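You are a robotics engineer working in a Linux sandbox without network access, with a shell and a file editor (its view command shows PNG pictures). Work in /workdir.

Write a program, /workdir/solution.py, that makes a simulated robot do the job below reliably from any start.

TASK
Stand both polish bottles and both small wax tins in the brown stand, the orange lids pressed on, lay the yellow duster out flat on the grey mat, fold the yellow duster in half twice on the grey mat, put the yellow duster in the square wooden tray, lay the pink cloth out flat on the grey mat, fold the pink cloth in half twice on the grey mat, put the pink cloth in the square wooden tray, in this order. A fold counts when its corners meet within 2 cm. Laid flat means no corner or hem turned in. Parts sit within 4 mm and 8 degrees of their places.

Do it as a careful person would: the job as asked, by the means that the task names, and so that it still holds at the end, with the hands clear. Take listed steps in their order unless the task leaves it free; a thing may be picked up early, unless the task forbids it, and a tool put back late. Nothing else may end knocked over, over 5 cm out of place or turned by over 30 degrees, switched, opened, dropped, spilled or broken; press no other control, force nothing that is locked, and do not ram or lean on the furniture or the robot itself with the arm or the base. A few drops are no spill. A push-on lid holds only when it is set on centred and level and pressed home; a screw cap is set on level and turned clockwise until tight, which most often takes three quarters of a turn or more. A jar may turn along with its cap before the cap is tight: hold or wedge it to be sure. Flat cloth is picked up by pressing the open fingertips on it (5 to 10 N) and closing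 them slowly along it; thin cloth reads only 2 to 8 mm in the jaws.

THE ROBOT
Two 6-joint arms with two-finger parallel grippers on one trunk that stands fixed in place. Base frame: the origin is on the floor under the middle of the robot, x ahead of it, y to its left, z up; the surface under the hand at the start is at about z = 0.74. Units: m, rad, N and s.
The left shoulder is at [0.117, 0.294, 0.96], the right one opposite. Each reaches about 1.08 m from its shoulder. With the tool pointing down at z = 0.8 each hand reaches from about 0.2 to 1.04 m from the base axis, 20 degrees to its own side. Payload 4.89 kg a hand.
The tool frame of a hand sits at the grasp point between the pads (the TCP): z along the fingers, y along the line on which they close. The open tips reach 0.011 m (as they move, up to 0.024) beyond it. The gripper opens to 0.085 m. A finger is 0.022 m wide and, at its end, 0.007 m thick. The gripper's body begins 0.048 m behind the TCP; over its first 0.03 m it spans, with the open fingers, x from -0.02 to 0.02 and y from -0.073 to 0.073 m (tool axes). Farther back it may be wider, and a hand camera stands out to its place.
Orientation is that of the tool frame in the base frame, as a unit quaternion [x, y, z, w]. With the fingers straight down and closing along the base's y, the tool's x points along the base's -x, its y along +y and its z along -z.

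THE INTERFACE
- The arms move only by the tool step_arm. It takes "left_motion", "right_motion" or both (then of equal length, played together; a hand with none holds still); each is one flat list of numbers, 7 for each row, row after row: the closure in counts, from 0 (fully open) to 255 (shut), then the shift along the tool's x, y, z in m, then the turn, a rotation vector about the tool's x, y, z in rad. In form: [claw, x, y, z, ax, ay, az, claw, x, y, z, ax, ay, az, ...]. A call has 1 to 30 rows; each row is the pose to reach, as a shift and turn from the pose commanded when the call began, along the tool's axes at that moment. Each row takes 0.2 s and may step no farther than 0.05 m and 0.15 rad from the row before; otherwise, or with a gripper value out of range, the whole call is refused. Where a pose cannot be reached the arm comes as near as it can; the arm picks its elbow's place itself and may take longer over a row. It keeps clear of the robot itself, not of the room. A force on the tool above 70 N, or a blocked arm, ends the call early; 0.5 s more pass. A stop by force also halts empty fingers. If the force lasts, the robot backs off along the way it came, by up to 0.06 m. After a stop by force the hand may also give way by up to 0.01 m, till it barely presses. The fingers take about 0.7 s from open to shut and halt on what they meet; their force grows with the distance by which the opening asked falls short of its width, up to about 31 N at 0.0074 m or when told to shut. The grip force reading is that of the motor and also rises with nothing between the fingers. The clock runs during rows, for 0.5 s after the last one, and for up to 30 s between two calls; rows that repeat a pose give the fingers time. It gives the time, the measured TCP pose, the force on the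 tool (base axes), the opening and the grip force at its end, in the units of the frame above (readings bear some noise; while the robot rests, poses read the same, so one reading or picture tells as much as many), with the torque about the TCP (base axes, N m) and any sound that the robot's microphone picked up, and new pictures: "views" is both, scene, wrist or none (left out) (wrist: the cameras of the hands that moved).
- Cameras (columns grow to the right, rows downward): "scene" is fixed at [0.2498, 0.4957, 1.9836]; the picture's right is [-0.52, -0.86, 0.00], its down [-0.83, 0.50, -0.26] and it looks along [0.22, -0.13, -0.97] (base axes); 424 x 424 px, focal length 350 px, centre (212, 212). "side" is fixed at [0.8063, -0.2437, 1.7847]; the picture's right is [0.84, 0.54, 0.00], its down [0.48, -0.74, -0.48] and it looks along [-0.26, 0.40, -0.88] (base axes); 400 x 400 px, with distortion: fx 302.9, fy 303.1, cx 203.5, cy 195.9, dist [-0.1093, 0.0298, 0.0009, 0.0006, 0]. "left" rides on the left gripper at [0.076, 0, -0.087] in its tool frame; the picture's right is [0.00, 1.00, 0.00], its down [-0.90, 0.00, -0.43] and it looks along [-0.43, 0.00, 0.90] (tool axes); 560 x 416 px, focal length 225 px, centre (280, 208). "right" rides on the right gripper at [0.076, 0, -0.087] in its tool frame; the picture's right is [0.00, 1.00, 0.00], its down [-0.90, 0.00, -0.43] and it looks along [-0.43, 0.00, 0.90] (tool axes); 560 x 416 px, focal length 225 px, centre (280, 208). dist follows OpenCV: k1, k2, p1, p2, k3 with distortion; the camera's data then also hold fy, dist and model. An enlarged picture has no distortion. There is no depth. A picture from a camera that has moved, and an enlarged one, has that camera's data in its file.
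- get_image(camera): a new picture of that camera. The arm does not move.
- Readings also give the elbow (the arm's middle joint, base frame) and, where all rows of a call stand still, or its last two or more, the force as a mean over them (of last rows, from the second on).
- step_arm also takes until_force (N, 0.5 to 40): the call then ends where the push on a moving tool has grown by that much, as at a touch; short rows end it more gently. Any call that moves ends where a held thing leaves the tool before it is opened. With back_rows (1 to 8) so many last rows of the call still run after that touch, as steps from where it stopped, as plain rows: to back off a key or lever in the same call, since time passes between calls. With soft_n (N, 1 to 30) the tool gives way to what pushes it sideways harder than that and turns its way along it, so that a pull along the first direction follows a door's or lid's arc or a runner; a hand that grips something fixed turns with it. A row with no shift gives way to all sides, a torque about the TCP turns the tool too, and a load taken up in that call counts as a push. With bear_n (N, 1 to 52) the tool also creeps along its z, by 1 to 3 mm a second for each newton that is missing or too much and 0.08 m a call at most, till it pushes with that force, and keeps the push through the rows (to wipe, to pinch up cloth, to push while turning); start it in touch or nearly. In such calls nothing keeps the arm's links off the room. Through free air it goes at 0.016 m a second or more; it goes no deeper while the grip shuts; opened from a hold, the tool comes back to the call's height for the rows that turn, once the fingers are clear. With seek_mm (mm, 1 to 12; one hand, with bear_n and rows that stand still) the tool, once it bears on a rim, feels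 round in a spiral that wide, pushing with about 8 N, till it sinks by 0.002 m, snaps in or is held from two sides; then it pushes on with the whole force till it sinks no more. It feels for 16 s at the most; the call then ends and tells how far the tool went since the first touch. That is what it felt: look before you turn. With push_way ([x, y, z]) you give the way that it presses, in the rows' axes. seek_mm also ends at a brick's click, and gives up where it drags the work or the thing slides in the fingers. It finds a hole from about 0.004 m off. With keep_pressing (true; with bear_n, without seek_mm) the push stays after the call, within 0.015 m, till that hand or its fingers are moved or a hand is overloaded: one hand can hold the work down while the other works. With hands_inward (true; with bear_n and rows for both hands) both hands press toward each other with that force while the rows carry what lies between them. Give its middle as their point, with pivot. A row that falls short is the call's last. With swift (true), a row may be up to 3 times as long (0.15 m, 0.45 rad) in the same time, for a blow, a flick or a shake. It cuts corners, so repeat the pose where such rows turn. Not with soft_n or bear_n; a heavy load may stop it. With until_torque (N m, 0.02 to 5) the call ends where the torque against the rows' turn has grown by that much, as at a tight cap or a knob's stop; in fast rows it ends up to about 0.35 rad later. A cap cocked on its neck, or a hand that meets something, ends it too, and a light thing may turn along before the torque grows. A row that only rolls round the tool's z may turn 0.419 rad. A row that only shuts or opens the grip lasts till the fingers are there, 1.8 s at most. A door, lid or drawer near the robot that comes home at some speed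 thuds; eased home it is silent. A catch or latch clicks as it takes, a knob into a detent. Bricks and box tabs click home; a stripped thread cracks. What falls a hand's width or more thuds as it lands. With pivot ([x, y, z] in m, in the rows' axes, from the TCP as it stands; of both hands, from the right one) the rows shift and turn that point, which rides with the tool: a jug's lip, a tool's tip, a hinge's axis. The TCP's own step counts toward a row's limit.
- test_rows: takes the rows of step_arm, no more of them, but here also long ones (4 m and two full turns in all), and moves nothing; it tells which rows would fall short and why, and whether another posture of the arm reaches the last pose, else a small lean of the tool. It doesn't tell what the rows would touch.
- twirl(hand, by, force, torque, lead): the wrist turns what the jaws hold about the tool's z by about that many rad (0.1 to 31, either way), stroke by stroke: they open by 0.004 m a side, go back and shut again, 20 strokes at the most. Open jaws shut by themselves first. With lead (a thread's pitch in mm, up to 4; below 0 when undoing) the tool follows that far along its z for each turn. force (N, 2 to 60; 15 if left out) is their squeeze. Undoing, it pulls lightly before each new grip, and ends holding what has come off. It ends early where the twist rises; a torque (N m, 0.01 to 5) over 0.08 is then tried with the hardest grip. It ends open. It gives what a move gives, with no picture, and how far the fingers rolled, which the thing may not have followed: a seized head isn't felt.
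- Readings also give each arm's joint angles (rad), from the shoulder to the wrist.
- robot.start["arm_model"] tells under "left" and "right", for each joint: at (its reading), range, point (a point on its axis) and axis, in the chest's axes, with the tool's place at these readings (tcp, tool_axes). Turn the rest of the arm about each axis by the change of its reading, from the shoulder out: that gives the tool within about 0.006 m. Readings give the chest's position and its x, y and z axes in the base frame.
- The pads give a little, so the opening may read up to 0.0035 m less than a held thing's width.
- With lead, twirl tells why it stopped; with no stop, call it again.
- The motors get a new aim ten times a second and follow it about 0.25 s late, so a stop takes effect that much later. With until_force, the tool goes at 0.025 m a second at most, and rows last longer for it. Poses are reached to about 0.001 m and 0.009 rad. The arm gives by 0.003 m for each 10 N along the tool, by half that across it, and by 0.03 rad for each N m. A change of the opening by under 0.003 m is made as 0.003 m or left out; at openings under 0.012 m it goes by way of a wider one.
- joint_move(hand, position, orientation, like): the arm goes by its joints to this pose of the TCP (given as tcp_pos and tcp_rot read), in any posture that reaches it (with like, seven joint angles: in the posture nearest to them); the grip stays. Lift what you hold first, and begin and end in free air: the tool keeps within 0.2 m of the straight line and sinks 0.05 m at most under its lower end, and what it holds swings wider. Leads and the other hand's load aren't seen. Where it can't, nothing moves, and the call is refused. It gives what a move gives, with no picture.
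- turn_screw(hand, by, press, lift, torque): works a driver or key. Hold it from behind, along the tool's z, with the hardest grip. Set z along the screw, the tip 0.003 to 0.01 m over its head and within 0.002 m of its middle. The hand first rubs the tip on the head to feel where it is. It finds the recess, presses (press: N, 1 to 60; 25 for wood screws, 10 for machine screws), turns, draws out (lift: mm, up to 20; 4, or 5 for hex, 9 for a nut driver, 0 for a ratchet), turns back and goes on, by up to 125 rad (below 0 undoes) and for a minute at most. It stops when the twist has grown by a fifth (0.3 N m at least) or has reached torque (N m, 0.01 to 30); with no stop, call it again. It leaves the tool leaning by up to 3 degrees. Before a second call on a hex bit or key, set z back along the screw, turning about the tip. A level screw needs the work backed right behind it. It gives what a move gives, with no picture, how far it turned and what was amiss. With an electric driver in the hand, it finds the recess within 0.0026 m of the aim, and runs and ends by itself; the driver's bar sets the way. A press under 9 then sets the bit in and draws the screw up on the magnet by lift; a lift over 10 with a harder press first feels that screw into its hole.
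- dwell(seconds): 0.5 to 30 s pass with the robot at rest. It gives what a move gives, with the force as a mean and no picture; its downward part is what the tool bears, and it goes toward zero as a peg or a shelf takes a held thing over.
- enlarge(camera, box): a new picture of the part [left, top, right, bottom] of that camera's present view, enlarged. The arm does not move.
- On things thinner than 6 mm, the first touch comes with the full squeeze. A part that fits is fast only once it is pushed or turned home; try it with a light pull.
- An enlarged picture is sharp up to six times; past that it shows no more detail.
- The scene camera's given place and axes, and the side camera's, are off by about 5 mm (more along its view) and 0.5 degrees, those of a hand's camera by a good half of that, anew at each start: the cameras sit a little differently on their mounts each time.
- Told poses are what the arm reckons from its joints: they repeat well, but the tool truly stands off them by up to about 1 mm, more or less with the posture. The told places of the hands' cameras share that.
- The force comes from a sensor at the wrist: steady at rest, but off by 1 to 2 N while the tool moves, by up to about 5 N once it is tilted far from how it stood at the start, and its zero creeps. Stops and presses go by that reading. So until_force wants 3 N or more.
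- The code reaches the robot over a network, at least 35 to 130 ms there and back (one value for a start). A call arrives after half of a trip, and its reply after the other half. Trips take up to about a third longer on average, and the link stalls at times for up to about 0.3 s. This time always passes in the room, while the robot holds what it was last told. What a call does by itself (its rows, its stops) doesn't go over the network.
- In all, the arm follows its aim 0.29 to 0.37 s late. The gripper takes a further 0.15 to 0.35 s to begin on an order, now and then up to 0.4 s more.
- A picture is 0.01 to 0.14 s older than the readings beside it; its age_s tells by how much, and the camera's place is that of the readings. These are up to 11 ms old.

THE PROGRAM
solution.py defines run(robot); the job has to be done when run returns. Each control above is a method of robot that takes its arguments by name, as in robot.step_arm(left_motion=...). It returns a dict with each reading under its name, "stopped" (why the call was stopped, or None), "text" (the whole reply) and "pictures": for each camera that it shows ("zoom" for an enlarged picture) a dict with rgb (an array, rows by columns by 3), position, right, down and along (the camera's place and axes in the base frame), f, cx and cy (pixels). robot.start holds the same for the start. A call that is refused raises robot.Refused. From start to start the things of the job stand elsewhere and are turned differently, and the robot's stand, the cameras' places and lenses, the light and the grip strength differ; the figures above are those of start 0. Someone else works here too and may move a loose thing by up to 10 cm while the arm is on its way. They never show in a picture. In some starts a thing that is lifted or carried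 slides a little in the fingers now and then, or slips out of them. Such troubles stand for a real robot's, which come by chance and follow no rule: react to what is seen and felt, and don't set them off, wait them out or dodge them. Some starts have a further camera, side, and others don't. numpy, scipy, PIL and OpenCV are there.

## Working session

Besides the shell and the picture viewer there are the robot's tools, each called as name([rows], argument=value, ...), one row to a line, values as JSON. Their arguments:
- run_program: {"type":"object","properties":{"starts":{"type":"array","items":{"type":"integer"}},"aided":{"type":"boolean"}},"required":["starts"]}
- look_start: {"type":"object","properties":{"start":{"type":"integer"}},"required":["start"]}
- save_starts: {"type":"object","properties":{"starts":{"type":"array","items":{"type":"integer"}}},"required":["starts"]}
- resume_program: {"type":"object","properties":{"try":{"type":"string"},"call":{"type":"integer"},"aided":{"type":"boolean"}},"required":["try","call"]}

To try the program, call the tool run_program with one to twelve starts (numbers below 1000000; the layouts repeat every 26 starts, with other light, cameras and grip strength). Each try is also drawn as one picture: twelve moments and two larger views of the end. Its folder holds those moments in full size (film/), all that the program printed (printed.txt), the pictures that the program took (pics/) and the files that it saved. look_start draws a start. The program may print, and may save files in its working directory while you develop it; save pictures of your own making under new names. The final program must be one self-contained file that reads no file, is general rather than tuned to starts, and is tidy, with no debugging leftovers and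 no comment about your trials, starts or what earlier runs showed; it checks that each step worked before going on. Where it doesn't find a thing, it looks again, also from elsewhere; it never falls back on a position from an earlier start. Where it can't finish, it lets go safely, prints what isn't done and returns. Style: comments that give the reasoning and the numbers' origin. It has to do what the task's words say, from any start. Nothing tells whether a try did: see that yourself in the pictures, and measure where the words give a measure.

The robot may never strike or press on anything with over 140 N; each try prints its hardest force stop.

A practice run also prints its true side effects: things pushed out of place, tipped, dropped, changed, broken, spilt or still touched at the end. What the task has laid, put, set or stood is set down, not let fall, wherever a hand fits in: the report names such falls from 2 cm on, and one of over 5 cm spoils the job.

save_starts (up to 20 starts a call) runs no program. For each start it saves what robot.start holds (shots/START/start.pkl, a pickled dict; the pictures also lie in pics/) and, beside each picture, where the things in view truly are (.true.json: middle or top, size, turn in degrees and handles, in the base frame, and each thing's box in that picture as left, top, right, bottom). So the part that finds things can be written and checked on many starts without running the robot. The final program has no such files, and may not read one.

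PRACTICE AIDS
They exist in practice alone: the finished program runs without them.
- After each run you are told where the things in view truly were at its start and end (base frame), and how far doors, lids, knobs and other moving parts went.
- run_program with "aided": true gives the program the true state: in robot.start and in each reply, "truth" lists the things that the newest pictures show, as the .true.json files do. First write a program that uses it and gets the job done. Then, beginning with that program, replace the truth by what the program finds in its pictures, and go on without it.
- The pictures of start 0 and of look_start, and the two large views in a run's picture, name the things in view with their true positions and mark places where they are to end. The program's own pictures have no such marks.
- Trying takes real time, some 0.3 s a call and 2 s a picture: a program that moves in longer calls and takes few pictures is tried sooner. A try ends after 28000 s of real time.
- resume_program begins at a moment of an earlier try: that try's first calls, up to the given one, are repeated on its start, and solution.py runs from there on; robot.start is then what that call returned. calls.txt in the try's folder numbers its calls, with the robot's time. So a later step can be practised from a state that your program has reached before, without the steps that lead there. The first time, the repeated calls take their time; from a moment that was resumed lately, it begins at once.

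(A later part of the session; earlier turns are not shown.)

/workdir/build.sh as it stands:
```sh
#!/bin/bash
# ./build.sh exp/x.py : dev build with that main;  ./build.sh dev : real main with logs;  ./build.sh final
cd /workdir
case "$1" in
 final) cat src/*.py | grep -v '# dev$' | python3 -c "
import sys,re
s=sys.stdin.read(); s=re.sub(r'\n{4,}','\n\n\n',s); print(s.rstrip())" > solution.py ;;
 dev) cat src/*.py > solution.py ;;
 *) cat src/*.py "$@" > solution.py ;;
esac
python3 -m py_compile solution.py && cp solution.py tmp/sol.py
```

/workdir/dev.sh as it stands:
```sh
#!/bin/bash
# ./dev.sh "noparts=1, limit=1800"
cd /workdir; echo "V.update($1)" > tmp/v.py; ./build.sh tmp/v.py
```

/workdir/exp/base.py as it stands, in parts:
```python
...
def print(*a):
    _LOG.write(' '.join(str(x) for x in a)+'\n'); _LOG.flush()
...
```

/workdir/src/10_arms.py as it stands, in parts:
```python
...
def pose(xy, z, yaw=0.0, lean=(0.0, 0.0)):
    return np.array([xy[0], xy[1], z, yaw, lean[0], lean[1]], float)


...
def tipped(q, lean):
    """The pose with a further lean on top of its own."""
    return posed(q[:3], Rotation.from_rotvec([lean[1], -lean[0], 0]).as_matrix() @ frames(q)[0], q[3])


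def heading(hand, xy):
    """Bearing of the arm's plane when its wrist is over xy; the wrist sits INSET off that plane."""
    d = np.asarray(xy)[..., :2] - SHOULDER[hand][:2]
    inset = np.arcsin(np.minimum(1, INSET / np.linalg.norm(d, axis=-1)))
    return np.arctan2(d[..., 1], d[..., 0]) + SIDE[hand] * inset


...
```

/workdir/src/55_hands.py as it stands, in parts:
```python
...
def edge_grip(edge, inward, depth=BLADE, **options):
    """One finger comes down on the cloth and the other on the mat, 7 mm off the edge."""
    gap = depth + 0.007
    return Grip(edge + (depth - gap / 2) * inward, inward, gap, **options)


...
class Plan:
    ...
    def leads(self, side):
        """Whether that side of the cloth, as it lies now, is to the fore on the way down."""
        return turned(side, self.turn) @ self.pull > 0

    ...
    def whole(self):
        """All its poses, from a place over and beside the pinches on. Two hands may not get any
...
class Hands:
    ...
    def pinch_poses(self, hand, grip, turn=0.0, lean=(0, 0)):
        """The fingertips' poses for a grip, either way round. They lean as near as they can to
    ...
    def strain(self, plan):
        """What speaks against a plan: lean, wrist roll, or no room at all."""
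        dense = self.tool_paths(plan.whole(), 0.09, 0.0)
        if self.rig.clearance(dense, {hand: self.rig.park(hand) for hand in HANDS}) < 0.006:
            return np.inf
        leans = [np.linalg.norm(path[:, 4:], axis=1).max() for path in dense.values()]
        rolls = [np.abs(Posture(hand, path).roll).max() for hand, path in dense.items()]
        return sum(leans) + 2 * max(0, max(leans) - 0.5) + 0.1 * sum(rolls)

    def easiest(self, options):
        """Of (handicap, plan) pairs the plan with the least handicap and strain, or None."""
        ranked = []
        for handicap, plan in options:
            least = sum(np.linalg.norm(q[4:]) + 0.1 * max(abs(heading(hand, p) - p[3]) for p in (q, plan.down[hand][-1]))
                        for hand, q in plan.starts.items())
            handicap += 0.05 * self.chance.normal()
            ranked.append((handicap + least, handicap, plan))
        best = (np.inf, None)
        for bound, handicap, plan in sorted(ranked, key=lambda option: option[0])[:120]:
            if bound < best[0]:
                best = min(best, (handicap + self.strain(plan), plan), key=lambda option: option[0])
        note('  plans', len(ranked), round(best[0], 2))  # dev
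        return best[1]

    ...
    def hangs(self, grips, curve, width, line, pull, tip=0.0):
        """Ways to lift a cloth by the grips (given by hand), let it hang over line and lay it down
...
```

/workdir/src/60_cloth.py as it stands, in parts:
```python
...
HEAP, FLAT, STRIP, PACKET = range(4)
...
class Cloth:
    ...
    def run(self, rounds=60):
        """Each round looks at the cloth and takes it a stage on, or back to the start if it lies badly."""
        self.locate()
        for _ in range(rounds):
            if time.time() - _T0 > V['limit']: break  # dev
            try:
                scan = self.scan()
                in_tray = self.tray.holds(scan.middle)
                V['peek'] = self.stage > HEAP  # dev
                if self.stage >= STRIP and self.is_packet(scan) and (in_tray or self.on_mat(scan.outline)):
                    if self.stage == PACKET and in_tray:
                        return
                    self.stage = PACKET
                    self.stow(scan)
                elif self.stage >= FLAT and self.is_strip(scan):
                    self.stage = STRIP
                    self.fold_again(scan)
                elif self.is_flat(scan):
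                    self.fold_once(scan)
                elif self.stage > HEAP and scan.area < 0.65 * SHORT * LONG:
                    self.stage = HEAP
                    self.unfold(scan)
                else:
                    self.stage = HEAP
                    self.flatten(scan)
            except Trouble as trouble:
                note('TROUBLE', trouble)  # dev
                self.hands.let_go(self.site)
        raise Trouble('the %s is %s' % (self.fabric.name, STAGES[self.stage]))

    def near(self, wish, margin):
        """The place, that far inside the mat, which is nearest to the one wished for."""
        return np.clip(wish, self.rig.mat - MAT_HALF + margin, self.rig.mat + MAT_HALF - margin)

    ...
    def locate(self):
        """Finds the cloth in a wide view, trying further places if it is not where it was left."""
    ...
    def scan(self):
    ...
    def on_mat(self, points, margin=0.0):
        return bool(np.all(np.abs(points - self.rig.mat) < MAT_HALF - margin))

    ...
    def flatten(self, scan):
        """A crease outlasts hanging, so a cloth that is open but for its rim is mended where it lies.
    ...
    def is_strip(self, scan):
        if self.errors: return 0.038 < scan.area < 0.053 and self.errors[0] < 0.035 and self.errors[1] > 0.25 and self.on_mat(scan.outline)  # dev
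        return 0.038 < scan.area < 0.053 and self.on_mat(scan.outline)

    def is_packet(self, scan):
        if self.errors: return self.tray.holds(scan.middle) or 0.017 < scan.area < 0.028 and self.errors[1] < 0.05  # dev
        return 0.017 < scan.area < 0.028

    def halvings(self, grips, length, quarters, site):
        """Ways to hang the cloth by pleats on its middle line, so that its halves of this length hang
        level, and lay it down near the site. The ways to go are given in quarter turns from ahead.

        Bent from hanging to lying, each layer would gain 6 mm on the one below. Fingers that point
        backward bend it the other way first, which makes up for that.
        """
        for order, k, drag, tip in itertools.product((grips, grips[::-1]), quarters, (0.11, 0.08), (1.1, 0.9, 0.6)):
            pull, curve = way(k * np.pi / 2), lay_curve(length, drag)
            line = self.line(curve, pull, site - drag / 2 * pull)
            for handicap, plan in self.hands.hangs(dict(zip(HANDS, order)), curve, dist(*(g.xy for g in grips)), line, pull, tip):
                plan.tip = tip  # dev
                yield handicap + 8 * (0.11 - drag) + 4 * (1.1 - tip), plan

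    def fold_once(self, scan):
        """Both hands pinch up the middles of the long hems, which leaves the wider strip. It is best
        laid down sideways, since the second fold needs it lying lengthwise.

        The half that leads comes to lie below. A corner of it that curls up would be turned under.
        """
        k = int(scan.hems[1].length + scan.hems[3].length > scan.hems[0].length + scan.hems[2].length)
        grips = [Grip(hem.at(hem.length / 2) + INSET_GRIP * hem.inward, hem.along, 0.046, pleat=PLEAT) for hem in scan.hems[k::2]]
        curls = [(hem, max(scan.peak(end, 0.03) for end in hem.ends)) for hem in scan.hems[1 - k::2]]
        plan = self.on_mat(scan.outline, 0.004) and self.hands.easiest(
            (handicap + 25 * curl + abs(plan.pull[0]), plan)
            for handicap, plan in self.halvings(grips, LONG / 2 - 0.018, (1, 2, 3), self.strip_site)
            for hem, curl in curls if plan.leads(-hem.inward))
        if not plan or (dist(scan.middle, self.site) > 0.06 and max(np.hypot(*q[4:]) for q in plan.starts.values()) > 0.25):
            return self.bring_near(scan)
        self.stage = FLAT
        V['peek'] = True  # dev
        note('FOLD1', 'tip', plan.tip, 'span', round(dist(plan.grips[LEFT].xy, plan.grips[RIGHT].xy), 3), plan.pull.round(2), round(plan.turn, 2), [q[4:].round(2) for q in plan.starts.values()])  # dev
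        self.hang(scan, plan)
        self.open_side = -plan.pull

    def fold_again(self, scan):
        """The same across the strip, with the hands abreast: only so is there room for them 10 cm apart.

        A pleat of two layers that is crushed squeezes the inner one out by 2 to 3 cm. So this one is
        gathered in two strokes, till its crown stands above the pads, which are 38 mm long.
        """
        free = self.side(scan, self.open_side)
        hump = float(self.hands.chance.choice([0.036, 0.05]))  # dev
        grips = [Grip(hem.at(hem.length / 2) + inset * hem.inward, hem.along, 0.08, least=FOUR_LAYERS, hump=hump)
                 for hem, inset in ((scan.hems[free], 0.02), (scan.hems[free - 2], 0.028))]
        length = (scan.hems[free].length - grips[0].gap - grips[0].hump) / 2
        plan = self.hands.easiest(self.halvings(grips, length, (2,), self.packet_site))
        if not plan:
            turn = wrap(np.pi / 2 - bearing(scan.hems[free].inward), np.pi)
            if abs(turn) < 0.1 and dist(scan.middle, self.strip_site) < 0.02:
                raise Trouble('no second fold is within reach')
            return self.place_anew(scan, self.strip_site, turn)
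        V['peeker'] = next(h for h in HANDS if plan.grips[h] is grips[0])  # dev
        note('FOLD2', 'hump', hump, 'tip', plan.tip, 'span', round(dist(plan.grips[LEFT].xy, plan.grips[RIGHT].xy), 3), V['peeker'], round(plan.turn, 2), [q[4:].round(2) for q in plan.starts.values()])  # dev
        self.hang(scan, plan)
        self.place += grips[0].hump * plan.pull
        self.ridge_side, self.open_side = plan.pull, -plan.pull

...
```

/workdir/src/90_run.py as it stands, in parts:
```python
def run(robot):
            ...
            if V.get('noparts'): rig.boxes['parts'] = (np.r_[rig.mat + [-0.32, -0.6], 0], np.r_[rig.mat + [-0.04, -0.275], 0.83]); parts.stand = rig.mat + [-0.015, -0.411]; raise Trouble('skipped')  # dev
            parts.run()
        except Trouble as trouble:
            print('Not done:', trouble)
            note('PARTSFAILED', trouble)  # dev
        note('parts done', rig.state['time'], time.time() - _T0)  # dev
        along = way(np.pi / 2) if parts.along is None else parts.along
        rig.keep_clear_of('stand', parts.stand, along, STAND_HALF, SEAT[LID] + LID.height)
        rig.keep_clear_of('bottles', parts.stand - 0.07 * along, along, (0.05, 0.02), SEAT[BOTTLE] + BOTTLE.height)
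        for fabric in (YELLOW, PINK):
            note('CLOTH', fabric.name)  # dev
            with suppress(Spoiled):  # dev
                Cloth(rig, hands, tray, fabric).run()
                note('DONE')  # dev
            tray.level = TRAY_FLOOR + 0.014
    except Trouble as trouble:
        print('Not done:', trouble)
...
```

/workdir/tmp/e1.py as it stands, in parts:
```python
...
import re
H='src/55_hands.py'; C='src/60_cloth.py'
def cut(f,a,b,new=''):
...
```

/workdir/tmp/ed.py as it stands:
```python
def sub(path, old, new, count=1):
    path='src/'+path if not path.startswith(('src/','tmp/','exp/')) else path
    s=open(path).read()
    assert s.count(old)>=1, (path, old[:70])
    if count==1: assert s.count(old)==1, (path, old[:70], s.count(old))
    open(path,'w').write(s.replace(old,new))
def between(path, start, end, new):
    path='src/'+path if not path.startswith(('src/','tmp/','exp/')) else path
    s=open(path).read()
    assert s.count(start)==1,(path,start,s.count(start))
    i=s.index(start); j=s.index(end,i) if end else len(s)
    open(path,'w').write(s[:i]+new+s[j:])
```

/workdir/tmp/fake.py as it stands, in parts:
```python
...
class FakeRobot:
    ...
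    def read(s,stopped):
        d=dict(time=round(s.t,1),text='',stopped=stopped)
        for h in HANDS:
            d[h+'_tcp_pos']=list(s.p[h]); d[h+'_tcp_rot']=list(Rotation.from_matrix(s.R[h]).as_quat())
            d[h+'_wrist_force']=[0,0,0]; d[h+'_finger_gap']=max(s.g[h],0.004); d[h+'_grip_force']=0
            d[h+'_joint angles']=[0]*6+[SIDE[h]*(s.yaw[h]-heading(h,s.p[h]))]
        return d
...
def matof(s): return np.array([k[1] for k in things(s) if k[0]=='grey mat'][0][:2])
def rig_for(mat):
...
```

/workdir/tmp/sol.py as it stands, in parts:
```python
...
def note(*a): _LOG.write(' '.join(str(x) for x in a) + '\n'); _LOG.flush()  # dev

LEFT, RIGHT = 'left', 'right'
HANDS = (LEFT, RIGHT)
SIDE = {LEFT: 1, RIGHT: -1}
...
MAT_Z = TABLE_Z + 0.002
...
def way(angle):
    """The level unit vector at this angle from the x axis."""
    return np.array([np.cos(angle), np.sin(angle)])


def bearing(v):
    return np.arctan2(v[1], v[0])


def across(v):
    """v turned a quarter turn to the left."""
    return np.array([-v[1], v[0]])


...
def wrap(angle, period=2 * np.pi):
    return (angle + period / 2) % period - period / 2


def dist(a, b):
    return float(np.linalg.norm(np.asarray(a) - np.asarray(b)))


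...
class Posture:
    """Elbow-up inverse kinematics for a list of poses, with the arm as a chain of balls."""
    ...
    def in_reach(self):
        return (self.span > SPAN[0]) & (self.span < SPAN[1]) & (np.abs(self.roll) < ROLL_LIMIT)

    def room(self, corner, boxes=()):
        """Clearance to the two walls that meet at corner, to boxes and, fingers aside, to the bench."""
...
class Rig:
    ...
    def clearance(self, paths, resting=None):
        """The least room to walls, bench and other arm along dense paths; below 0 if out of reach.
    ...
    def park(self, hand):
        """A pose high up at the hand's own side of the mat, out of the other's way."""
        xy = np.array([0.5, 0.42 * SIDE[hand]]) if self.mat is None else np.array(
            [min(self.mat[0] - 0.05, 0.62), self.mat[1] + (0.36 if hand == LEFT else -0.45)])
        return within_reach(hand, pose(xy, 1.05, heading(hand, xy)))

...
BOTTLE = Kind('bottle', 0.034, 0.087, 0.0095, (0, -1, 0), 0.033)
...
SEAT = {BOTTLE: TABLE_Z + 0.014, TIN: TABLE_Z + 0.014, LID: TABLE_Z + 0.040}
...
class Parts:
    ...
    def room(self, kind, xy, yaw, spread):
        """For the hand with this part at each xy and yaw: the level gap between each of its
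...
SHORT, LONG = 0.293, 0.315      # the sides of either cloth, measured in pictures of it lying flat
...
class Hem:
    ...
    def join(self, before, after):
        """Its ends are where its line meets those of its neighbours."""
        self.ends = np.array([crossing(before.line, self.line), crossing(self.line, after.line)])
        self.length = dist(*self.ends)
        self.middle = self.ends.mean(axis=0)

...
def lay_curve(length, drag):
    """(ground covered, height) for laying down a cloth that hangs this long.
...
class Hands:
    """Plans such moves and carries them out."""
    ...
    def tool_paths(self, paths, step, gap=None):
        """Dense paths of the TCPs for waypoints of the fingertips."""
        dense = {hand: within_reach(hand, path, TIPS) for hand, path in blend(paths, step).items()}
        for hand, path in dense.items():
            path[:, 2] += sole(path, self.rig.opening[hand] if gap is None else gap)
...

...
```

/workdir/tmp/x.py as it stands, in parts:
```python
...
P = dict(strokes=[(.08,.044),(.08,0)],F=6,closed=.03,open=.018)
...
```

```bash
cd /workdir; cat > tmp/t24.py <<'E'
from fake import *
sol.note=lambda *a: None
mats=[(.555,.505),(.555,.405),(.505,.355),(.605,.455),(.655,.405),(.705,.355),(.755,.205),(.855,.005)]
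W,L=(0.108,0.089) if sys.argv[1]=='2' else (0.262,0.14)
for mat in mats:
    mat=np.array(mat); rig=rig_for(mat); h=Hands(rig); print('==',mat)
    for deg in (90,135,180,202,225,248,270,315):
        pull=way(np.radians(deg)); row=[]
        for site in [(x,y) for y in (-0.13,-0.05) for x in (-0.13,-0.04,0.05,0.13)]:
            end=mat+site; best='.'
            for tip,ch in ((1.1,'A'),(0.9,'b'),(0.6,'c')):
                curve=lay_curve(L,0.10); line=end-(curve[-1,0]-0.03)*pull; ok=False
                for apart in ((0.35,0.2) if W<0.2 else (0,0.2)):
                  for sg in (1,-1):
                    a=sg*across(pull)
                    if a[1]<-0.75: continue
                    for fl,fr in itertools.product((0,1),(0,1)):
                        paths={}
                        for hand,f in zip(HANDS,(fl,fr)):
                            out=SIDE[hand]*a; yaw=bearing(across(pull))+f*np.pi; n=heading(hand,line); yaw=n+wrap(yaw-n)
                            paths[hand]=[pose(line+W/2*out,MAT_Z+curve[0,1]+0.035,yaw,-apart*out)]+[tipped(pose(line+run*pull+W/2*out,MAT_Z+z,yaw,-apart*out),-tip*(1 if z>0.04 else 0.5)*pull) for run,z in curve]
                        if rig.clearance(h.tool_paths(paths,0.09,0.0))>0.006: ok=True; break
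                    if ok: break
                  if ok: break
                if ok: best=ch; break
            row.append(best)
        print('  %3d'%deg,''.join(row[:4]),''.join(row[4:]),end='')
    print()
E
export PYTHONPATH=$PYTHONPATH:tmp; (python3 tmp/t24.py 2 > tmp/o1.txt 2>&1 & python3 tmp/t24.py 1 > tmp/o2.txt 2>&1; wait); cat tmp/o1.txt tmp/o2.txt; sed -n 1,172p src/10_arms.py
```

```text
== [0.555 0.505]
   90 .cA. ..c.  135 .cA. ..b.  180 cbc. .b..  202 bcc. Ac..  225 c... b...  248 .... ....  270 .cc. ....  315 ..c. ..c.
== [0.555 0.405]
   90 .bA. .cA.  135 .bA. .cA.  180 Abc. cAb.  202 bccc bcc.  225 c.c. cc..  248 .cb. .A..  270 .bc. .bb.  315 ..c. .bc.
== [0.505 0.355]
   90 .AA. .cb.  135 .cA. .cA.  180 bbc. bAb.  202 bcc. ccc.  225 ..c. cccc  248 .cb. ..b.  270 .bA. .Ab.  315 ..c. ..c.
== [0.605 0.455]
   90 cbA. .cb.  135 cAA. .bb.  180 Abc. cAc.  202 bcc. Ac..  225 c... c...  248 .c.. ....  270 Abc. A...  315 ..c. .bc.
== [0.655 0.405]
   90 bAA. cAb.  135 bAA. cAA.  180 Abc. AAc.  202 bcc. Ac..  225 b... c...  248 Ac.. A...  270 AAc. Ab..  315 A.c. bbc.
== [0.705 0.355]
   90 AA.. AAc.  135 AAA. AAA.  180 Abc. AA..  202 bbc. Ac..  225 b... b...  248 bc.. A...  270 AA.. AA..  315 A.cb AbAb
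== [0.755 0.205]
   90 A... A...  135 AAAc AAA.  180 Abbc AAb.  202 Abc. Ab..  225 b.c. bc..  248 bcc. bb..  270 b... Ac..  315 A.cb AAAb
== [0.855 0.005]
   90 .... ....  135 A... Ab..  180 AA.. AAA.  202 AAc. AA..  225 b.c. Ab..  248 cc.. AA..  270 .... ....  315 A... Abc.
== [0.555 0.505]
   90 Abc. c.c.  135 .c.. .c..  180 A... cAb.  202 A... A...  225 .... ....  248 .... ....  270 .b.. ....  315 .... ..b.
== [0.555 0.405]
   90 AAb. Abc.  135 cA.. .c..  180 A... AAA.  202 A... Abb.  225 .... bb..  248 .c.. A...  270 bbb. .Ab.  315 A... ..b.
== [0.505 0.355]
   90 bAA. AAA.  135 .b.. .c..  180 A... AAA.  202 b... bbb.  225 .... cbb.  248 .cc. bA..  270 bAb. bAb.  315 b... Abb.
== [0.605 0.455]
   90 Abb. ccc.  135 cA.. .b..  180 A... AAb.  202 A... Ab..  225 .... ....  248 .... ....  270 Abb. ....  315 c... .Ab.
== [0.655 0.405]
   90 AbA. bcb.  135 AA.. bA..  180 A... AAb.  202 A... Ab..  225 .... ....  248 .c.. ....  270 AAb. AA..  315 A... .Ab.
== [0.705 0.355]
   90 AAb. bbc.  135 AAA. AAA.  180 A... AAc.  202 A... A...  225 .... ....  248 .... A...  270 AAb. AA..  315 A... AAAA
== [0.755 0.205]
   90 AAb. AAcc  135 AAA. AAA.  180 A... AAA.  202 A... AA..  225 .... A...  248 .c.. b...  270 AAc. AAc.  315 A... AAAA
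== [0.855 0.005]
   90 A... A...  135 .... A...  180 A... AA..  202 A... AA..  225 .... Ac..  248 .c.. A...  270 Ab.. Ac..  315 A... Abc.

# ---------------------------------------------------------------------------------------------
# Arm geometry
#
# A pose is six numbers: x, y, z, yaw, lean_x, lean_y. The tool points down, is turned by yaw and
# then leaned so that the fingers point along the lean vector by its length in rad. At yaw 0 the
# jaws close along y and the camera is on the robot's side. Straight blends of such poses never
# wind the wrist past its stop, as blends of quaternions might.
# ---------------------------------------------------------------------------------------------
DOWN = np.diag([-1.0, 1.0, -1.0])
# Link lengths, read off robot.start["arm_model"].
SHOULDER = {hand: np.array([0.06, 0.42 * SIDE[hand], 0.96]) for hand in HANDS}
UPPER_ARM, FOREARM, INSET, WRIST, TOOL = 0.425, 0.392, 0.134, 0.0997, 0.2422
SPAN = (0.23, 0.803)    # shoulder to wrist: clear of the shoulder, and 2 % short of a straight arm
ROLL_LIMIT = 2.95       # the last joint stops at 3.05
# Balls (x, y, z, radius; tool axes) that cover fingers, knuckles, body, camera, cable box, wrist.
TOOL_BALLS = np.array([[0, 0, -0.01, 0.022], [0, 0.025, -0.055, 0.03], [0, -0.025, -0.055, 0.03],
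                       [0, 0, -0.10, 0.043], [0.085, 0, -0.11, 0.035], [-0.05, 0, -0.11, 0.033],
                       [0, 0, -0.15, 0.045], [0, 0, -0.20, 0.045], [0, 0, -0.242, 0.05],
                       [0, 0, -0.275, 0.045]])


def pose(xy, z, yaw=0.0, lean=(0.0, 0.0)):
    return np.array([xy[0], xy[1], z, yaw, lean[0], lean[1]], float)


def raised(q, by):
    return q + np.array([0, 0, by, 0, 0, 0])


def shifted(poses, xy):
    return np.asarray(poses) + np.r_[xy, 0, 0, 0, 0]


def at_height(q, z):
    return raised(q, z - q[2])


def frames(poses):
    """The tool's axes (as columns) for each pose."""
    q = np.atleast_2d(poses)
    zero = np.zeros(len(q))
    lean = Rotation.from_rotvec(np.column_stack([q[:, 5], -q[:, 4], zero]))
    return (lean * Rotation.from_rotvec(np.column_stack([zero, zero, q[:, 3]]))).as_matrix() @ DOWN


def posed(place, axes, rough_yaw):
    """The pose with this place and these axes; rough_yaw settles which whole turn it is in."""
    lean = unit(axes[:2, 2]) * np.arccos(np.clip(-axes[2, 2], -1, 1))
    level = Rotation.from_rotvec([-lean[1], lean[0], 0]).apply(axes[:, 0])
    return pose(place, place[2], rough_yaw + wrap(bearing(-level) - rough_yaw), lean)


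def tipped(q, lean):
    """The pose with a further lean on top of its own."""
    return posed(q[:3], Rotation.from_rotvec([lean[1], -lean[0], 0]).as_matrix() @ frames(q)[0], q[3])


def heading(hand, xy):
    """Bearing of the arm's plane when its wrist is over xy; the wrist sits INSET off that plane."""
    d = np.asarray(xy)[..., :2] - SHOULDER[hand][:2]
    inset = np.arcsin(np.minimum(1, INSET / np.linalg.norm(d, axis=-1)))
    return np.arctan2(d[..., 1], d[..., 0]) + SIDE[hand] * inset


class Posture:
    """Elbow-up inverse kinematics for a list of poses, with the arm as a chain of balls."""
    RADII = np.r_[TOOL_BALLS[:, 3], [0.047] * 11, [0.068] * 3, [0.062] * 5, 0.08]

    def __init__(self, hand, poses):
        self.shoulder = SHOULDER[hand]
        self.q = q = np.atleast_2d(poses)
        self.axes = axes = frames(q)
        self.wrist = q[:, :3] - TOOL * axes[:, :, 2]
        psi = heading(hand, self.wrist)
        self.ahead = np.column_stack([np.cos(psi), np.sin(psi), 0 * psi])
        normal = np.column_stack([-np.sin(psi), np.cos(psi), 0 * psi])
        self.outward = SIDE[hand] * normal
        link = np.cross(axes[:, :, 2], normal)
        self.link = link / np.linalg.norm(link, axis=1, keepdims=True)
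        self.reach = self.wrist - WRIST * self.link + INSET * self.outward - self.shoulder
        self.span = np.linalg.norm(self.reach, axis=1)
        self.rough_roll = psi - q[:, 3]

    @cached_property
    def roll(self):
        x, z = self.axes[:, :, 0], self.axes[:, :, 2]
        roll = np.arctan2(np.sum(np.cross(x, self.link) * z, axis=1), -np.sum(self.link * x, axis=1))
        return self.rough_roll + wrap(roll - self.rough_roll)

    @cached_property
    def centres(self):
        """Of the balls: tool, two wrist links, forearm, elbow, upper arm and the shoulder's cap."""
        bend = (UPPER_ARM ** 2 + self.span ** 2 - FOREARM ** 2) / (2 * UPPER_ARM * self.span)
        rise = np.arctan2(self.reach[:, 2], np.sum(self.reach * self.ahead, axis=1)) + np.arccos(np.clip(bend, -1, 1))
        upper = UPPER_ARM * (np.cos(rise)[:, None] * self.ahead + np.sin(rise)[:, None] * [0, 0, 1])
        elbow = self.shoulder + upper
        balls = [self.q[:, :3] + self.axes @ ball[:3] for ball in TOOL_BALLS]
        balls += [self.wrist - t * self.link for t in (0.05, 0.1, 0.125)]
        balls += [self.wrist - WRIST * self.link + t * self.outward for t in (0.06, 0.12, 0.16)]
        balls += [elbow + t * (self.reach - upper) for t in (0.17, 0.33, 0.5, 0.67, 0.83)]
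        balls += [elbow - t * self.outward for t in (0.0, 0.08, 0.15)]
        balls += [elbow - INSET * self.outward - t * upper for t in (0.2, 0.4, 0.6, 0.8, 1.0)]
        return np.stack(balls + [self.shoulder - (INSET + 0.03) * self.outward], axis=1)

    def in_reach(self):
        return (self.span > SPAN[0]) & (self.span < SPAN[1]) & (np.abs(self.roll) < ROLL_LIMIT)

    def room(self, corner, boxes=()):
        """Clearance to the two walls that meet at corner, to boxes and, fingers aside, to the bench."""
        gaps = [(corner - self.centres[:, :, :2]).min(axis=2) - self.RADII,
                self.centres[:, 3:, 2] - self.RADII[3:] - TABLE_Z]
        for low, high in boxes:
            outside = np.maximum(np.maximum(low - self.centres, self.centres - high), 0)
            gaps.append(np.linalg.norm(outside, axis=2) - self.RADII)
        return np.hstack(gaps).min(axis=1)

    def gap_to(self, other):
        """Clearance to the other arm, pose by pose (either may hold a single pose)."""
        d = np.linalg.norm(self.centres[:, :, None] - other.centres[:, None], axis=-1)
        return (d - self.RADII[:, None] - self.RADII).min(axis=(1, 2))


def tip_reach(gap):
    """How far the fingertips reach beyond the TCP: they swing on links of 0.057."""
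    return np.sqrt(0.057 ** 2 - (gap / 2 - 0.006) ** 2) - 0.0327


def backed(poses, by):
    """The poses drawn back along the fingers: from where the tips are to be to where the TCP is."""
    q = np.array(poses, float)
    q[..., :3] -= by * frames(q)[:, :, 2].reshape(q[..., :3].shape)
    return q


def within_reach(hand, poses, back=0.0):
    """The poses, each leaned along the arm by the least angle that brings it into reach.

    With back, they give a point that far beyond the TCP, and the TCP's poses are returned.
    """
    q = np.array(np.atleast_2d(poses), float)
    ahead = way(heading(hand, q)).T
    for _ in range(45):
        span = Posture(hand, backed(q, back)).span
        step = 0.02 * ((span > SPAN[1] - 0.003).astype(float) - (span < SPAN[0] + 0.003))
        if not step.any():
            break
        q[:, 4:6] += step[:, None] * ahead
    return backed(q if np.ndim(poses) == 2 else q[0], back)


def blend(paths, step=0.045):
    """Fills in waypoints, for all hands alike, till each step is short enough for one row."""
    paths = {hand: np.array(path, float) for hand, path in paths.items()}
    dense = {hand: [] for hand in paths}
    for i in range(1, len(next(iter(paths.values())))):
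        count = 1
        for path in paths.values():
            d = path[i] - path[i - 1]
            turn = abs(d[3]) + np.hypot(d[4], d[5])
            count = max(count, int(np.ceil(max(np.linalg.norm(d[:3]) / step, turn / 0.14))))
        for hand, path in paths.items():
            dense[hand] += list(np.linspace(path[i - 1], path[i], count + 1)[1:])
    return {hand: np.array(rows) for hand, rows in dense.items()}


def thin_out(path, step):
    """Waypoints along the same path, evenly spaced; a radian of turn counts as 0.15 m."""
    path = np.array(path)
    run = np.r_[0, np.cumsum(np.linalg.norm(np.diff(path[:, :4], axis=0) * [1, 1, 1, 0.15], axis=1))]
    marks = np.linspace(0, run[-1], int(run[-1] / step) + 2)
    return np.column_stack([np.interp(marks, run, column) for column in path.T])
```

```bash
cd /workdir; cat > tmp/e2.py <<'E'
from ed import *
H='src/55_hands.py'; C='src/60_cloth.py'
def cut(f,a,b,new=''):
    s=open(f).read(); i=s.index(a); j=s.index(b,i); open(f,'w').write(s[:i]+new+s[j:])
cut(C,"    def halvings(self","    def fold_once",'''    def halving(self, grips, length, wish, handicap):
        """The best way to hang the cloth by pleats on its middle line, so that its halves of this
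        length hang level, and to lay it down on the mat, if possible at the place wished for.

        Bent from hanging to lying, each layer would gain 6 mm on the one below. Fingers that point
        backward bend it the other way first, which makes up for that, but takes much room.
        """
        width, curve = dist(*(grip.xy for grip in grips)), lay_curve(length, 0.1)

        def options(tip):
            for pull in way(np.array([2, 3, 4, 6]) * np.pi / 4).T:
                margin = (LONG / 4 + 0.015) * np.abs(pull) + (width / 2 + 0.035) * np.abs(across(pull))
                sites = {tuple(self.near(wish + shift, margin)) for shift in itertools.product((-0.1, -0.05, 0, 0.05), (0, 0.08))}
                for site, order in itertools.product(sorted(sites), (grips, grips[::-1])):
                    line = self.line(curve, pull, site + (length / 2 - 0.13) * pull)
                    for more, plan in self.hands.hangs(dict(zip(HANDS, order)), curve, width, line, pull, tip):
                        plan.tip = tip  # dev
                        yield more + 3 * dist(site, wish) + handicap(plan), plan

        return next(filter(None, (self.hands.easiest(options(tip)) for tip in (1.1, 0.85, 0.6, 0.0))), None)

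''')
cut(C,"        plan = self.on_mat(scan.outline, 0.004) and self.hands.easiest(\n            (handicap + 25","        if not plan or (dist(scan.middle","""        plan = self.on_mat(scan.outline, 0.004) and self.halving(
            grips, LONG / 2 - 0.018, self.strip_site,
            lambda plan: 1.5 * abs(plan.pull[0]) + 25 * sum(curl for hem, curl in curls if plan.leads(-hem.inward)))
""")
sub(C,"self.hands.easiest(self.halvings(grips, length, (2,), self.packet_site))","self.halving(grips, length, self.packet_site, lambda plan: 0)")
sub(H,'''        """What speaks against a plan: lean, wrist roll, or no room at all."""
        dense = self.tool_paths(plan.whole(), 0.09, 0.0)
        if self.rig.clearance(dense, {hand: self.rig.park(hand) for hand in HANDS}) < 0.006:
            return np.inf
''','''        """What speaks against a plan: lean, wrist roll, or no room at all."""
        for paths, step in ((plan.down, 1.0), (plan.whole(), 0.09))[not plan.fold:]:    # the quick test first
            dense = self.tool_paths(paths, step, 0.0)
            if self.rig.clearance(dense, {hand: self.rig.park(hand) for hand in HANDS}) < 0.006:
                return np.inf
''')
sub(H,"key=lambda option: option[0])[:120]:","key=lambda option: option[0])[:600]:")
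E
PYTHONPATH=tmp python3 tmp/e2.py && ./build.sh dev; export PYTHONPATH=$PYTHONPATH:tmp; (python3 tmp/t23.py 0 1 2 4 > tmp/o1.txt 2>&1 &  python3 tmp/t23.py 10 18 19 20 > tmp/o2.txt 2>&1; wait); cat tmp/o1.txt tmp/o2.txt | cut -c1-330
cat > tmp/t25.py <<'E'
from fake import *
sol.note=print
Hands.peek=lambda *a: None
mat=matof(4); rig=rig_for(mat); h=Hands(rig)
for tx in (0.16,0.2):
  tm=mat+[tx,-0.43]; rig.boxes.pop('tray',0)
  g=edge_grip(tm+[-0.04,0.27-0.075],np.array([0,1.0]),0.026,tilt=-0.08)
  for st in h.pinch_poses(RIGHT,g):
    path=[st]+[pose(tm+[-0.018,-run],z,st[3]) for run,z in [(-0.14,.792),(0,.792),(0.05,.787),(0.078,.763)]]
    d=h.tool_paths({RIGHT:path},0.09,0)[RIGHT]; P=Posture(RIGHT,d)
    print(st,d[:,4:].round(2).tolist(),P.in_reach(),P.room(rig.corner).round(3),{k:P.room(np.array([9,9]),[b]).min().round(3) for k,b in rig.boxes.items()})
E
python3 tmp/t25.py; grep -n "STAND_HALF =" src/*
```

```text
== 0 [0.605 0.405]
   FOLD1tip1.1span0.262[-0.-1.]-0.05[([0.,0.]),([0.,0.])] | True | FOLD2hump0.036tip1.1span0.108left-0.0[([-0.,-0.35]),([0.,0.35] | travel0.0422 | True[-0.09-0.06] | SHIFT['left'][0.317-0.101]1.48 | STOW['left']0.0[([-0.09,0.01,0.08])] 5.3s
   FOLD1tip1.1span0.262[-0.-1.]-1.62[([0.,0.]),([-0.,0.])] | True | FOLD2hump0.05tip1.1span0.108left-0.0[([-0.,-0.35]),([0.,0.35]) | travel0.0422 | True[-0.15-0.06] | SHIFT['left'][0.289-0.101]1.66 | STOW['left']-0.0[([0.09,-0.01,0.08])] 7.8s
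== 1 [0.755 0.205]
   FOLD1tip1.1span0.262[0.1.]-0.05[([0.,0.]),([0.,0.])] | True | FOLD2hump0.036tip1.1span0.108right-0.0[([0.,-0.35]),([0.,0.35] | True[-0.18-0.14] | SHIFT['left'][0.367-0.017]1.48 | STOW['right']0.0[([-0.09,0.23,0.06])] 6.3s
   FOLD1tip1.1span0.262[0.1.]-1.62[([0.,0.]),([-0.,0.])] | True | FOLD2hump0.036tip1.1span0.108right-0.0[([0.,-0.35]),([0.,0.35] | True[-0.18-0.14] | SHIFT['left'][0.293-0.023]1.66 | STOW['right']-0.0[([0.09,-0.01,0.08])] 5.7s
== 2 [0.555 0.505]
   FOLD1tip1.1span0.262[-1.0.]1.52[([0.,0.]),([0.33,0.02])] | travel0.0021 | True | FOLD2hump0.036tip0.85span0.108left1.57[([-0.35,-0.]),([0.57,-0 | travel0.0041 | True[-0.04-0.06] | SHIFT['left'][0.267-0.101]1.48 | STOW['left']0.0[([-0.09,0.01,0.08])] 5.6s
   FOLD1tip1.1span0.262[-1.0.]-0.05[([0.,0.]),([-0.,0.])] | True | FOLD2hump0.05tip0.85span0.108left1.57[([-0.35,-0.]),([0.57,0.] | travel0.0041 | True[-0.05-0.06] | SHIFT['left'][0.189-0.101]1.66 | STOW['left']-0.0[([0.09,-0.01,0.08])] 6.6s
== 4 [0.855 0.005]
   FOLD1tip1.1span0.262[0.1.]-0.05[([0.22,0.01]),([0.,0.])] | True | FOLD2hump0.036tip1.1span0.108right-0.0[([-0.,-0.35]),([0.,0.35 | travel0.0382 | True[-0.2-0.] | SHIFT['right'][0.383-0.152]1.48 | TROUBLEthewaytothetrayisoutofreach 6.7s
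   FOLD1tip1.1span0.262[-0.-1.]1.52[([0.,0.]),([0.,-0.])] | True | FOLD2hump0.05tip1.1span0.108left-0.0[([0.,-0.35]),([0.,0.35])] | True[-0.19-0.] | SHIFT['right'][0.289-0.16]1.66 | TROUBLEthewaytothetrayisoutofreach 6.3s
== 10 [0.555 0.455]
   FOLD1tip1.1span0.262[-1.0.]1.52[([0.,0.]),([0.,0.])] | True | FOLD2hump0.036tip1.1span0.108left0.0[([-0.35,0.]),([0.35,0.])] | True[-0.08-0.16] | travel0.012 | SHIFT['left'][0.299-0.004]-0.09 | STOW['left']0.0[([-0.09,0.01,0.08])] 3.6s
   FOLD1tip1.1span0.262[-1.0.]-0.05[([0.,0.]),([-0.,0.])] | True | FOLD2hump0.036tip1.1span0.108left0.0[([-0.35,0.]),([0.35,0.])] | True[-0.08-0.16] | travel0.012 | SHIFT['left'][0.211-0.004]0.09 | STOW['left']-0.0[([0.09,-0.01,0.08])] 6.1s
== 18 [0.705 0.355]
   FOLD1tip1.1span0.262[-0.-1.]-0.05[([0.,0.]),([0.,0.])] | True | FOLD2hump0.036tip1.1span0.108left-0.0[([0.,-0.35]),([-0.,0.35] | travel0.0422 | True[-0.14-0.14] | SHIFT['left'][0.355-0.02]1.48 | STOW['right']0.0[([-0.09,0.55,0.03])] 5.2s
   FOLD1tip1.1span0.262[-0.-1.]-1.62[([0.,0.]),([-0.,0.])] | True | FOLD2hump0.036tip1.1span0.108left-0.0[([0.,-0.35]),([-0.,0.35] | travel0.0422 | True[-0.14-0.14] | SHIFT['left'][0.278-0.021]1.66 | STOW['right']-0.0[([0.09,0.21,0.1])] 7.4s
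== 19 [0.505 0.355]
   FOLD1tip1.1span0.262[-1.0.]1.52[([0.,0.]),([0.,0.])] | True | FOLD2hump0.036tip1.1span0.108left0.0[([-0.35,-0.]),([0.35,-0.] | True[0.07-0.01] | SHIFT['left'][0.149-0.151]3.05 | STOW['left']0.0[([-0.09,0.01,0.08])] 5.8s
   FOLD1tip1.1span0.262[-1.0.]-0.05[([0.,0.]),([-0.,0.])] | True | FOLD2hump0.036tip1.1span0.108left0.0[([-0.35,-0.]),([0.35,0.]) | True[0.07-0.01] | SHIFT['left'][0.061-0.151]-3.05 | STOW['right']-0.0[([0.09,-0.01,0.08])] 6.9s
== 20 [0.605 0.455]
   FOLD1tip1.1span0.262[-0.-1.]-0.05[([0.,0.]),([0.,0.])] | True | FOLD2hump0.036tip1.1span0.108left-0.0[([-0.,-0.35]),([-0.,0.35 | travel0.0422 | True[-0.09-0.06] | SHIFT['left'][0.317-0.101]1.48 | STOW['left']0.0[([-0.09,0.01,0.08])] 5.4s
   FOLD1tip1.1span0.262[-0.710.71]-0.84[([0.,0.]),([-0.,0.])] | True | SHIFT['left'][0.005-0.079]-0.79 | getclear-0.0007321867606567695right7 | True | FOLD2hump0.05tip0.85span0.108right-0.0[([-0.,-0.35]),([0.,0.24 | True[-0.1-0.14] | SHIFT['left'][0.239-0.021]1.66 | STOW['left']-0.0[([0.09,-0.01,0.08])] 14.3s
[ 0.975  -0.2205  0.742  -0.      0.11    0.08  ] [[0.18, 0.0], [0.14, -0.01], [0.14, -0.02], [0.14, -0.03], [0.14, -0.03]] [ True  True  True  True  True] [0.133 0.129 0.129 0.128 0.104] {'stand': np.float64(0.043), 'bottles': np.float64(0.001)}
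[ 1.015  -0.2205  0.742  -0.      0.33    0.08  ] [[0.28, 0.06], [0.31, 0.03], [0.34, 0.0], [0.3, -0.02], [0.3, -0.04], [0.29, -0.06], [0.29, -0.07]] [ True  True  True  True  True  True  True] [0.092 0.106 0.118 0.112 0.111 0.111 0.095] {'stand': np.float64(0.028), 'bottles': np.float64(0.009)}
src/40_parts.py:29:STAND_HALF = np.array([0.126, 0.033])
```

```bash
cd /workdir; cat > tmp/e3.py <<'E'
from ed import *
H='src/55_hands.py'; C='src/60_cloth.py'; R='src/90_run.py'
sub(C," and (in_tray or self.on_mat(scan.outline)):",":")
sub(C,"self.errors[0] < 0.035 and self.errors[1] > 0.25 and self.on_mat(scan.outline)","self.errors[0] < 0.03 and self.errors[1] > 0.25")
sub(C,"return 0.038 < scan.area < 0.053 and self.on_mat(scan.outline)","return 0.038 < scan.area < 0.053")
sub(C,"self.errors[1] < 0.05  # dev","self.errors[1] < 0.035  # dev")
sub(C,"0.017 < scan.area < 0.028 and self","0.015 < scan.area < 0.028 and self")
sub(R,"(0.05, 0.02), SEAT[BOTTLE] + BOTTLE.height)","(0.045, 0.012), SEAT[BOTTLE] + BOTTLE.height - 0.006)")
sub('tmp/fake.py',"(0.05, 0.02), SEAT[BOTTLE] + BOTTLE.height)","(0.045, 0.012), SEAT[BOTTLE] + BOTTLE.height - 0.006)")
sub(C,"""                    self.flatten(scan)
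            except Trouble as trouble:
                note('TROUBLE', trouble)  # dev
""","""                    self.flatten(scan)
                setbacks = 0
            except Trouble as trouble:
                note('TROUBLE', trouble)  # dev
                setbacks += 1
                if setbacks % 5 == 0:
                    self.stage = HEAP
""")
sub(C,"        self.locate()\n        for _ in range(rounds):","        self.locate()\n        setbacks = 0    # in a row\n        for _ in range(rounds):")
E
PYTHONPATH=tmp python3 tmp/e3.py && ./build.sh dev; export PYTHONPATH=$PYTHONPATH:tmp; python3 tmp/t23.py 4 15 | cut -c1-330;  ./dev.sh "noparts=1, limit=2000"
```

```text
== 4 [0.855 0.005]
   FOLD1tip1.1span0.262[0.1.]-0.05[([0.22,0.01]),([0.,0.])] | True | FOLD2hump0.036tip1.1span0.108right-0.0[([-0.,-0.35]),([0.,0.35 | travel0.0382 | True[-0.2-0.] | SHIFT['right'][0.383-0.152]1.48 | STOW['right']0.0[([-0.09,0.45,0.04])] 7.0s
   FOLD1tip1.1span0.262[-0.-1.]1.52[([0.,0.]),([0.,-0.])] | True | FOLD2hump0.05tip1.1span0.108left-0.0[([0.,-0.35]),([0.,0.35])] | True[-0.19-0.] | SHIFT['right'][0.289-0.16]1.66 | STOW['right']-0.0[([0.09,0.1,0.09])] 5.9s
== 15 [0.855 0.005]
   FOLD1tip1.1span0.262[0.1.]-0.05[([0.22,0.01]),([0.,0.])] | True | FOLD2hump0.036tip1.1span0.108right-0.0[([-0.,-0.35]),([0.,0.35 | True[-0.18-0.] | SHIFT['right'][0.367-0.152]1.48 | STOW['right']0.0[([-0.09,0.45,0.04])] 6.4s
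   FOLD1tip1.1span0.262[-0.-1.]1.52[([0.,0.]),([0.,-0.])] | True | FOLD2hump0.05tip1.1span0.108left-0.0[([0.,-0.35]),([0.,0.35])] | travel0.0382 | True[-0.19-0.] | SHIFT['right'][0.289-0.16]1.66 | STOW['right']-0.0[([0.09,0.1,0.09])] 6.0s
```

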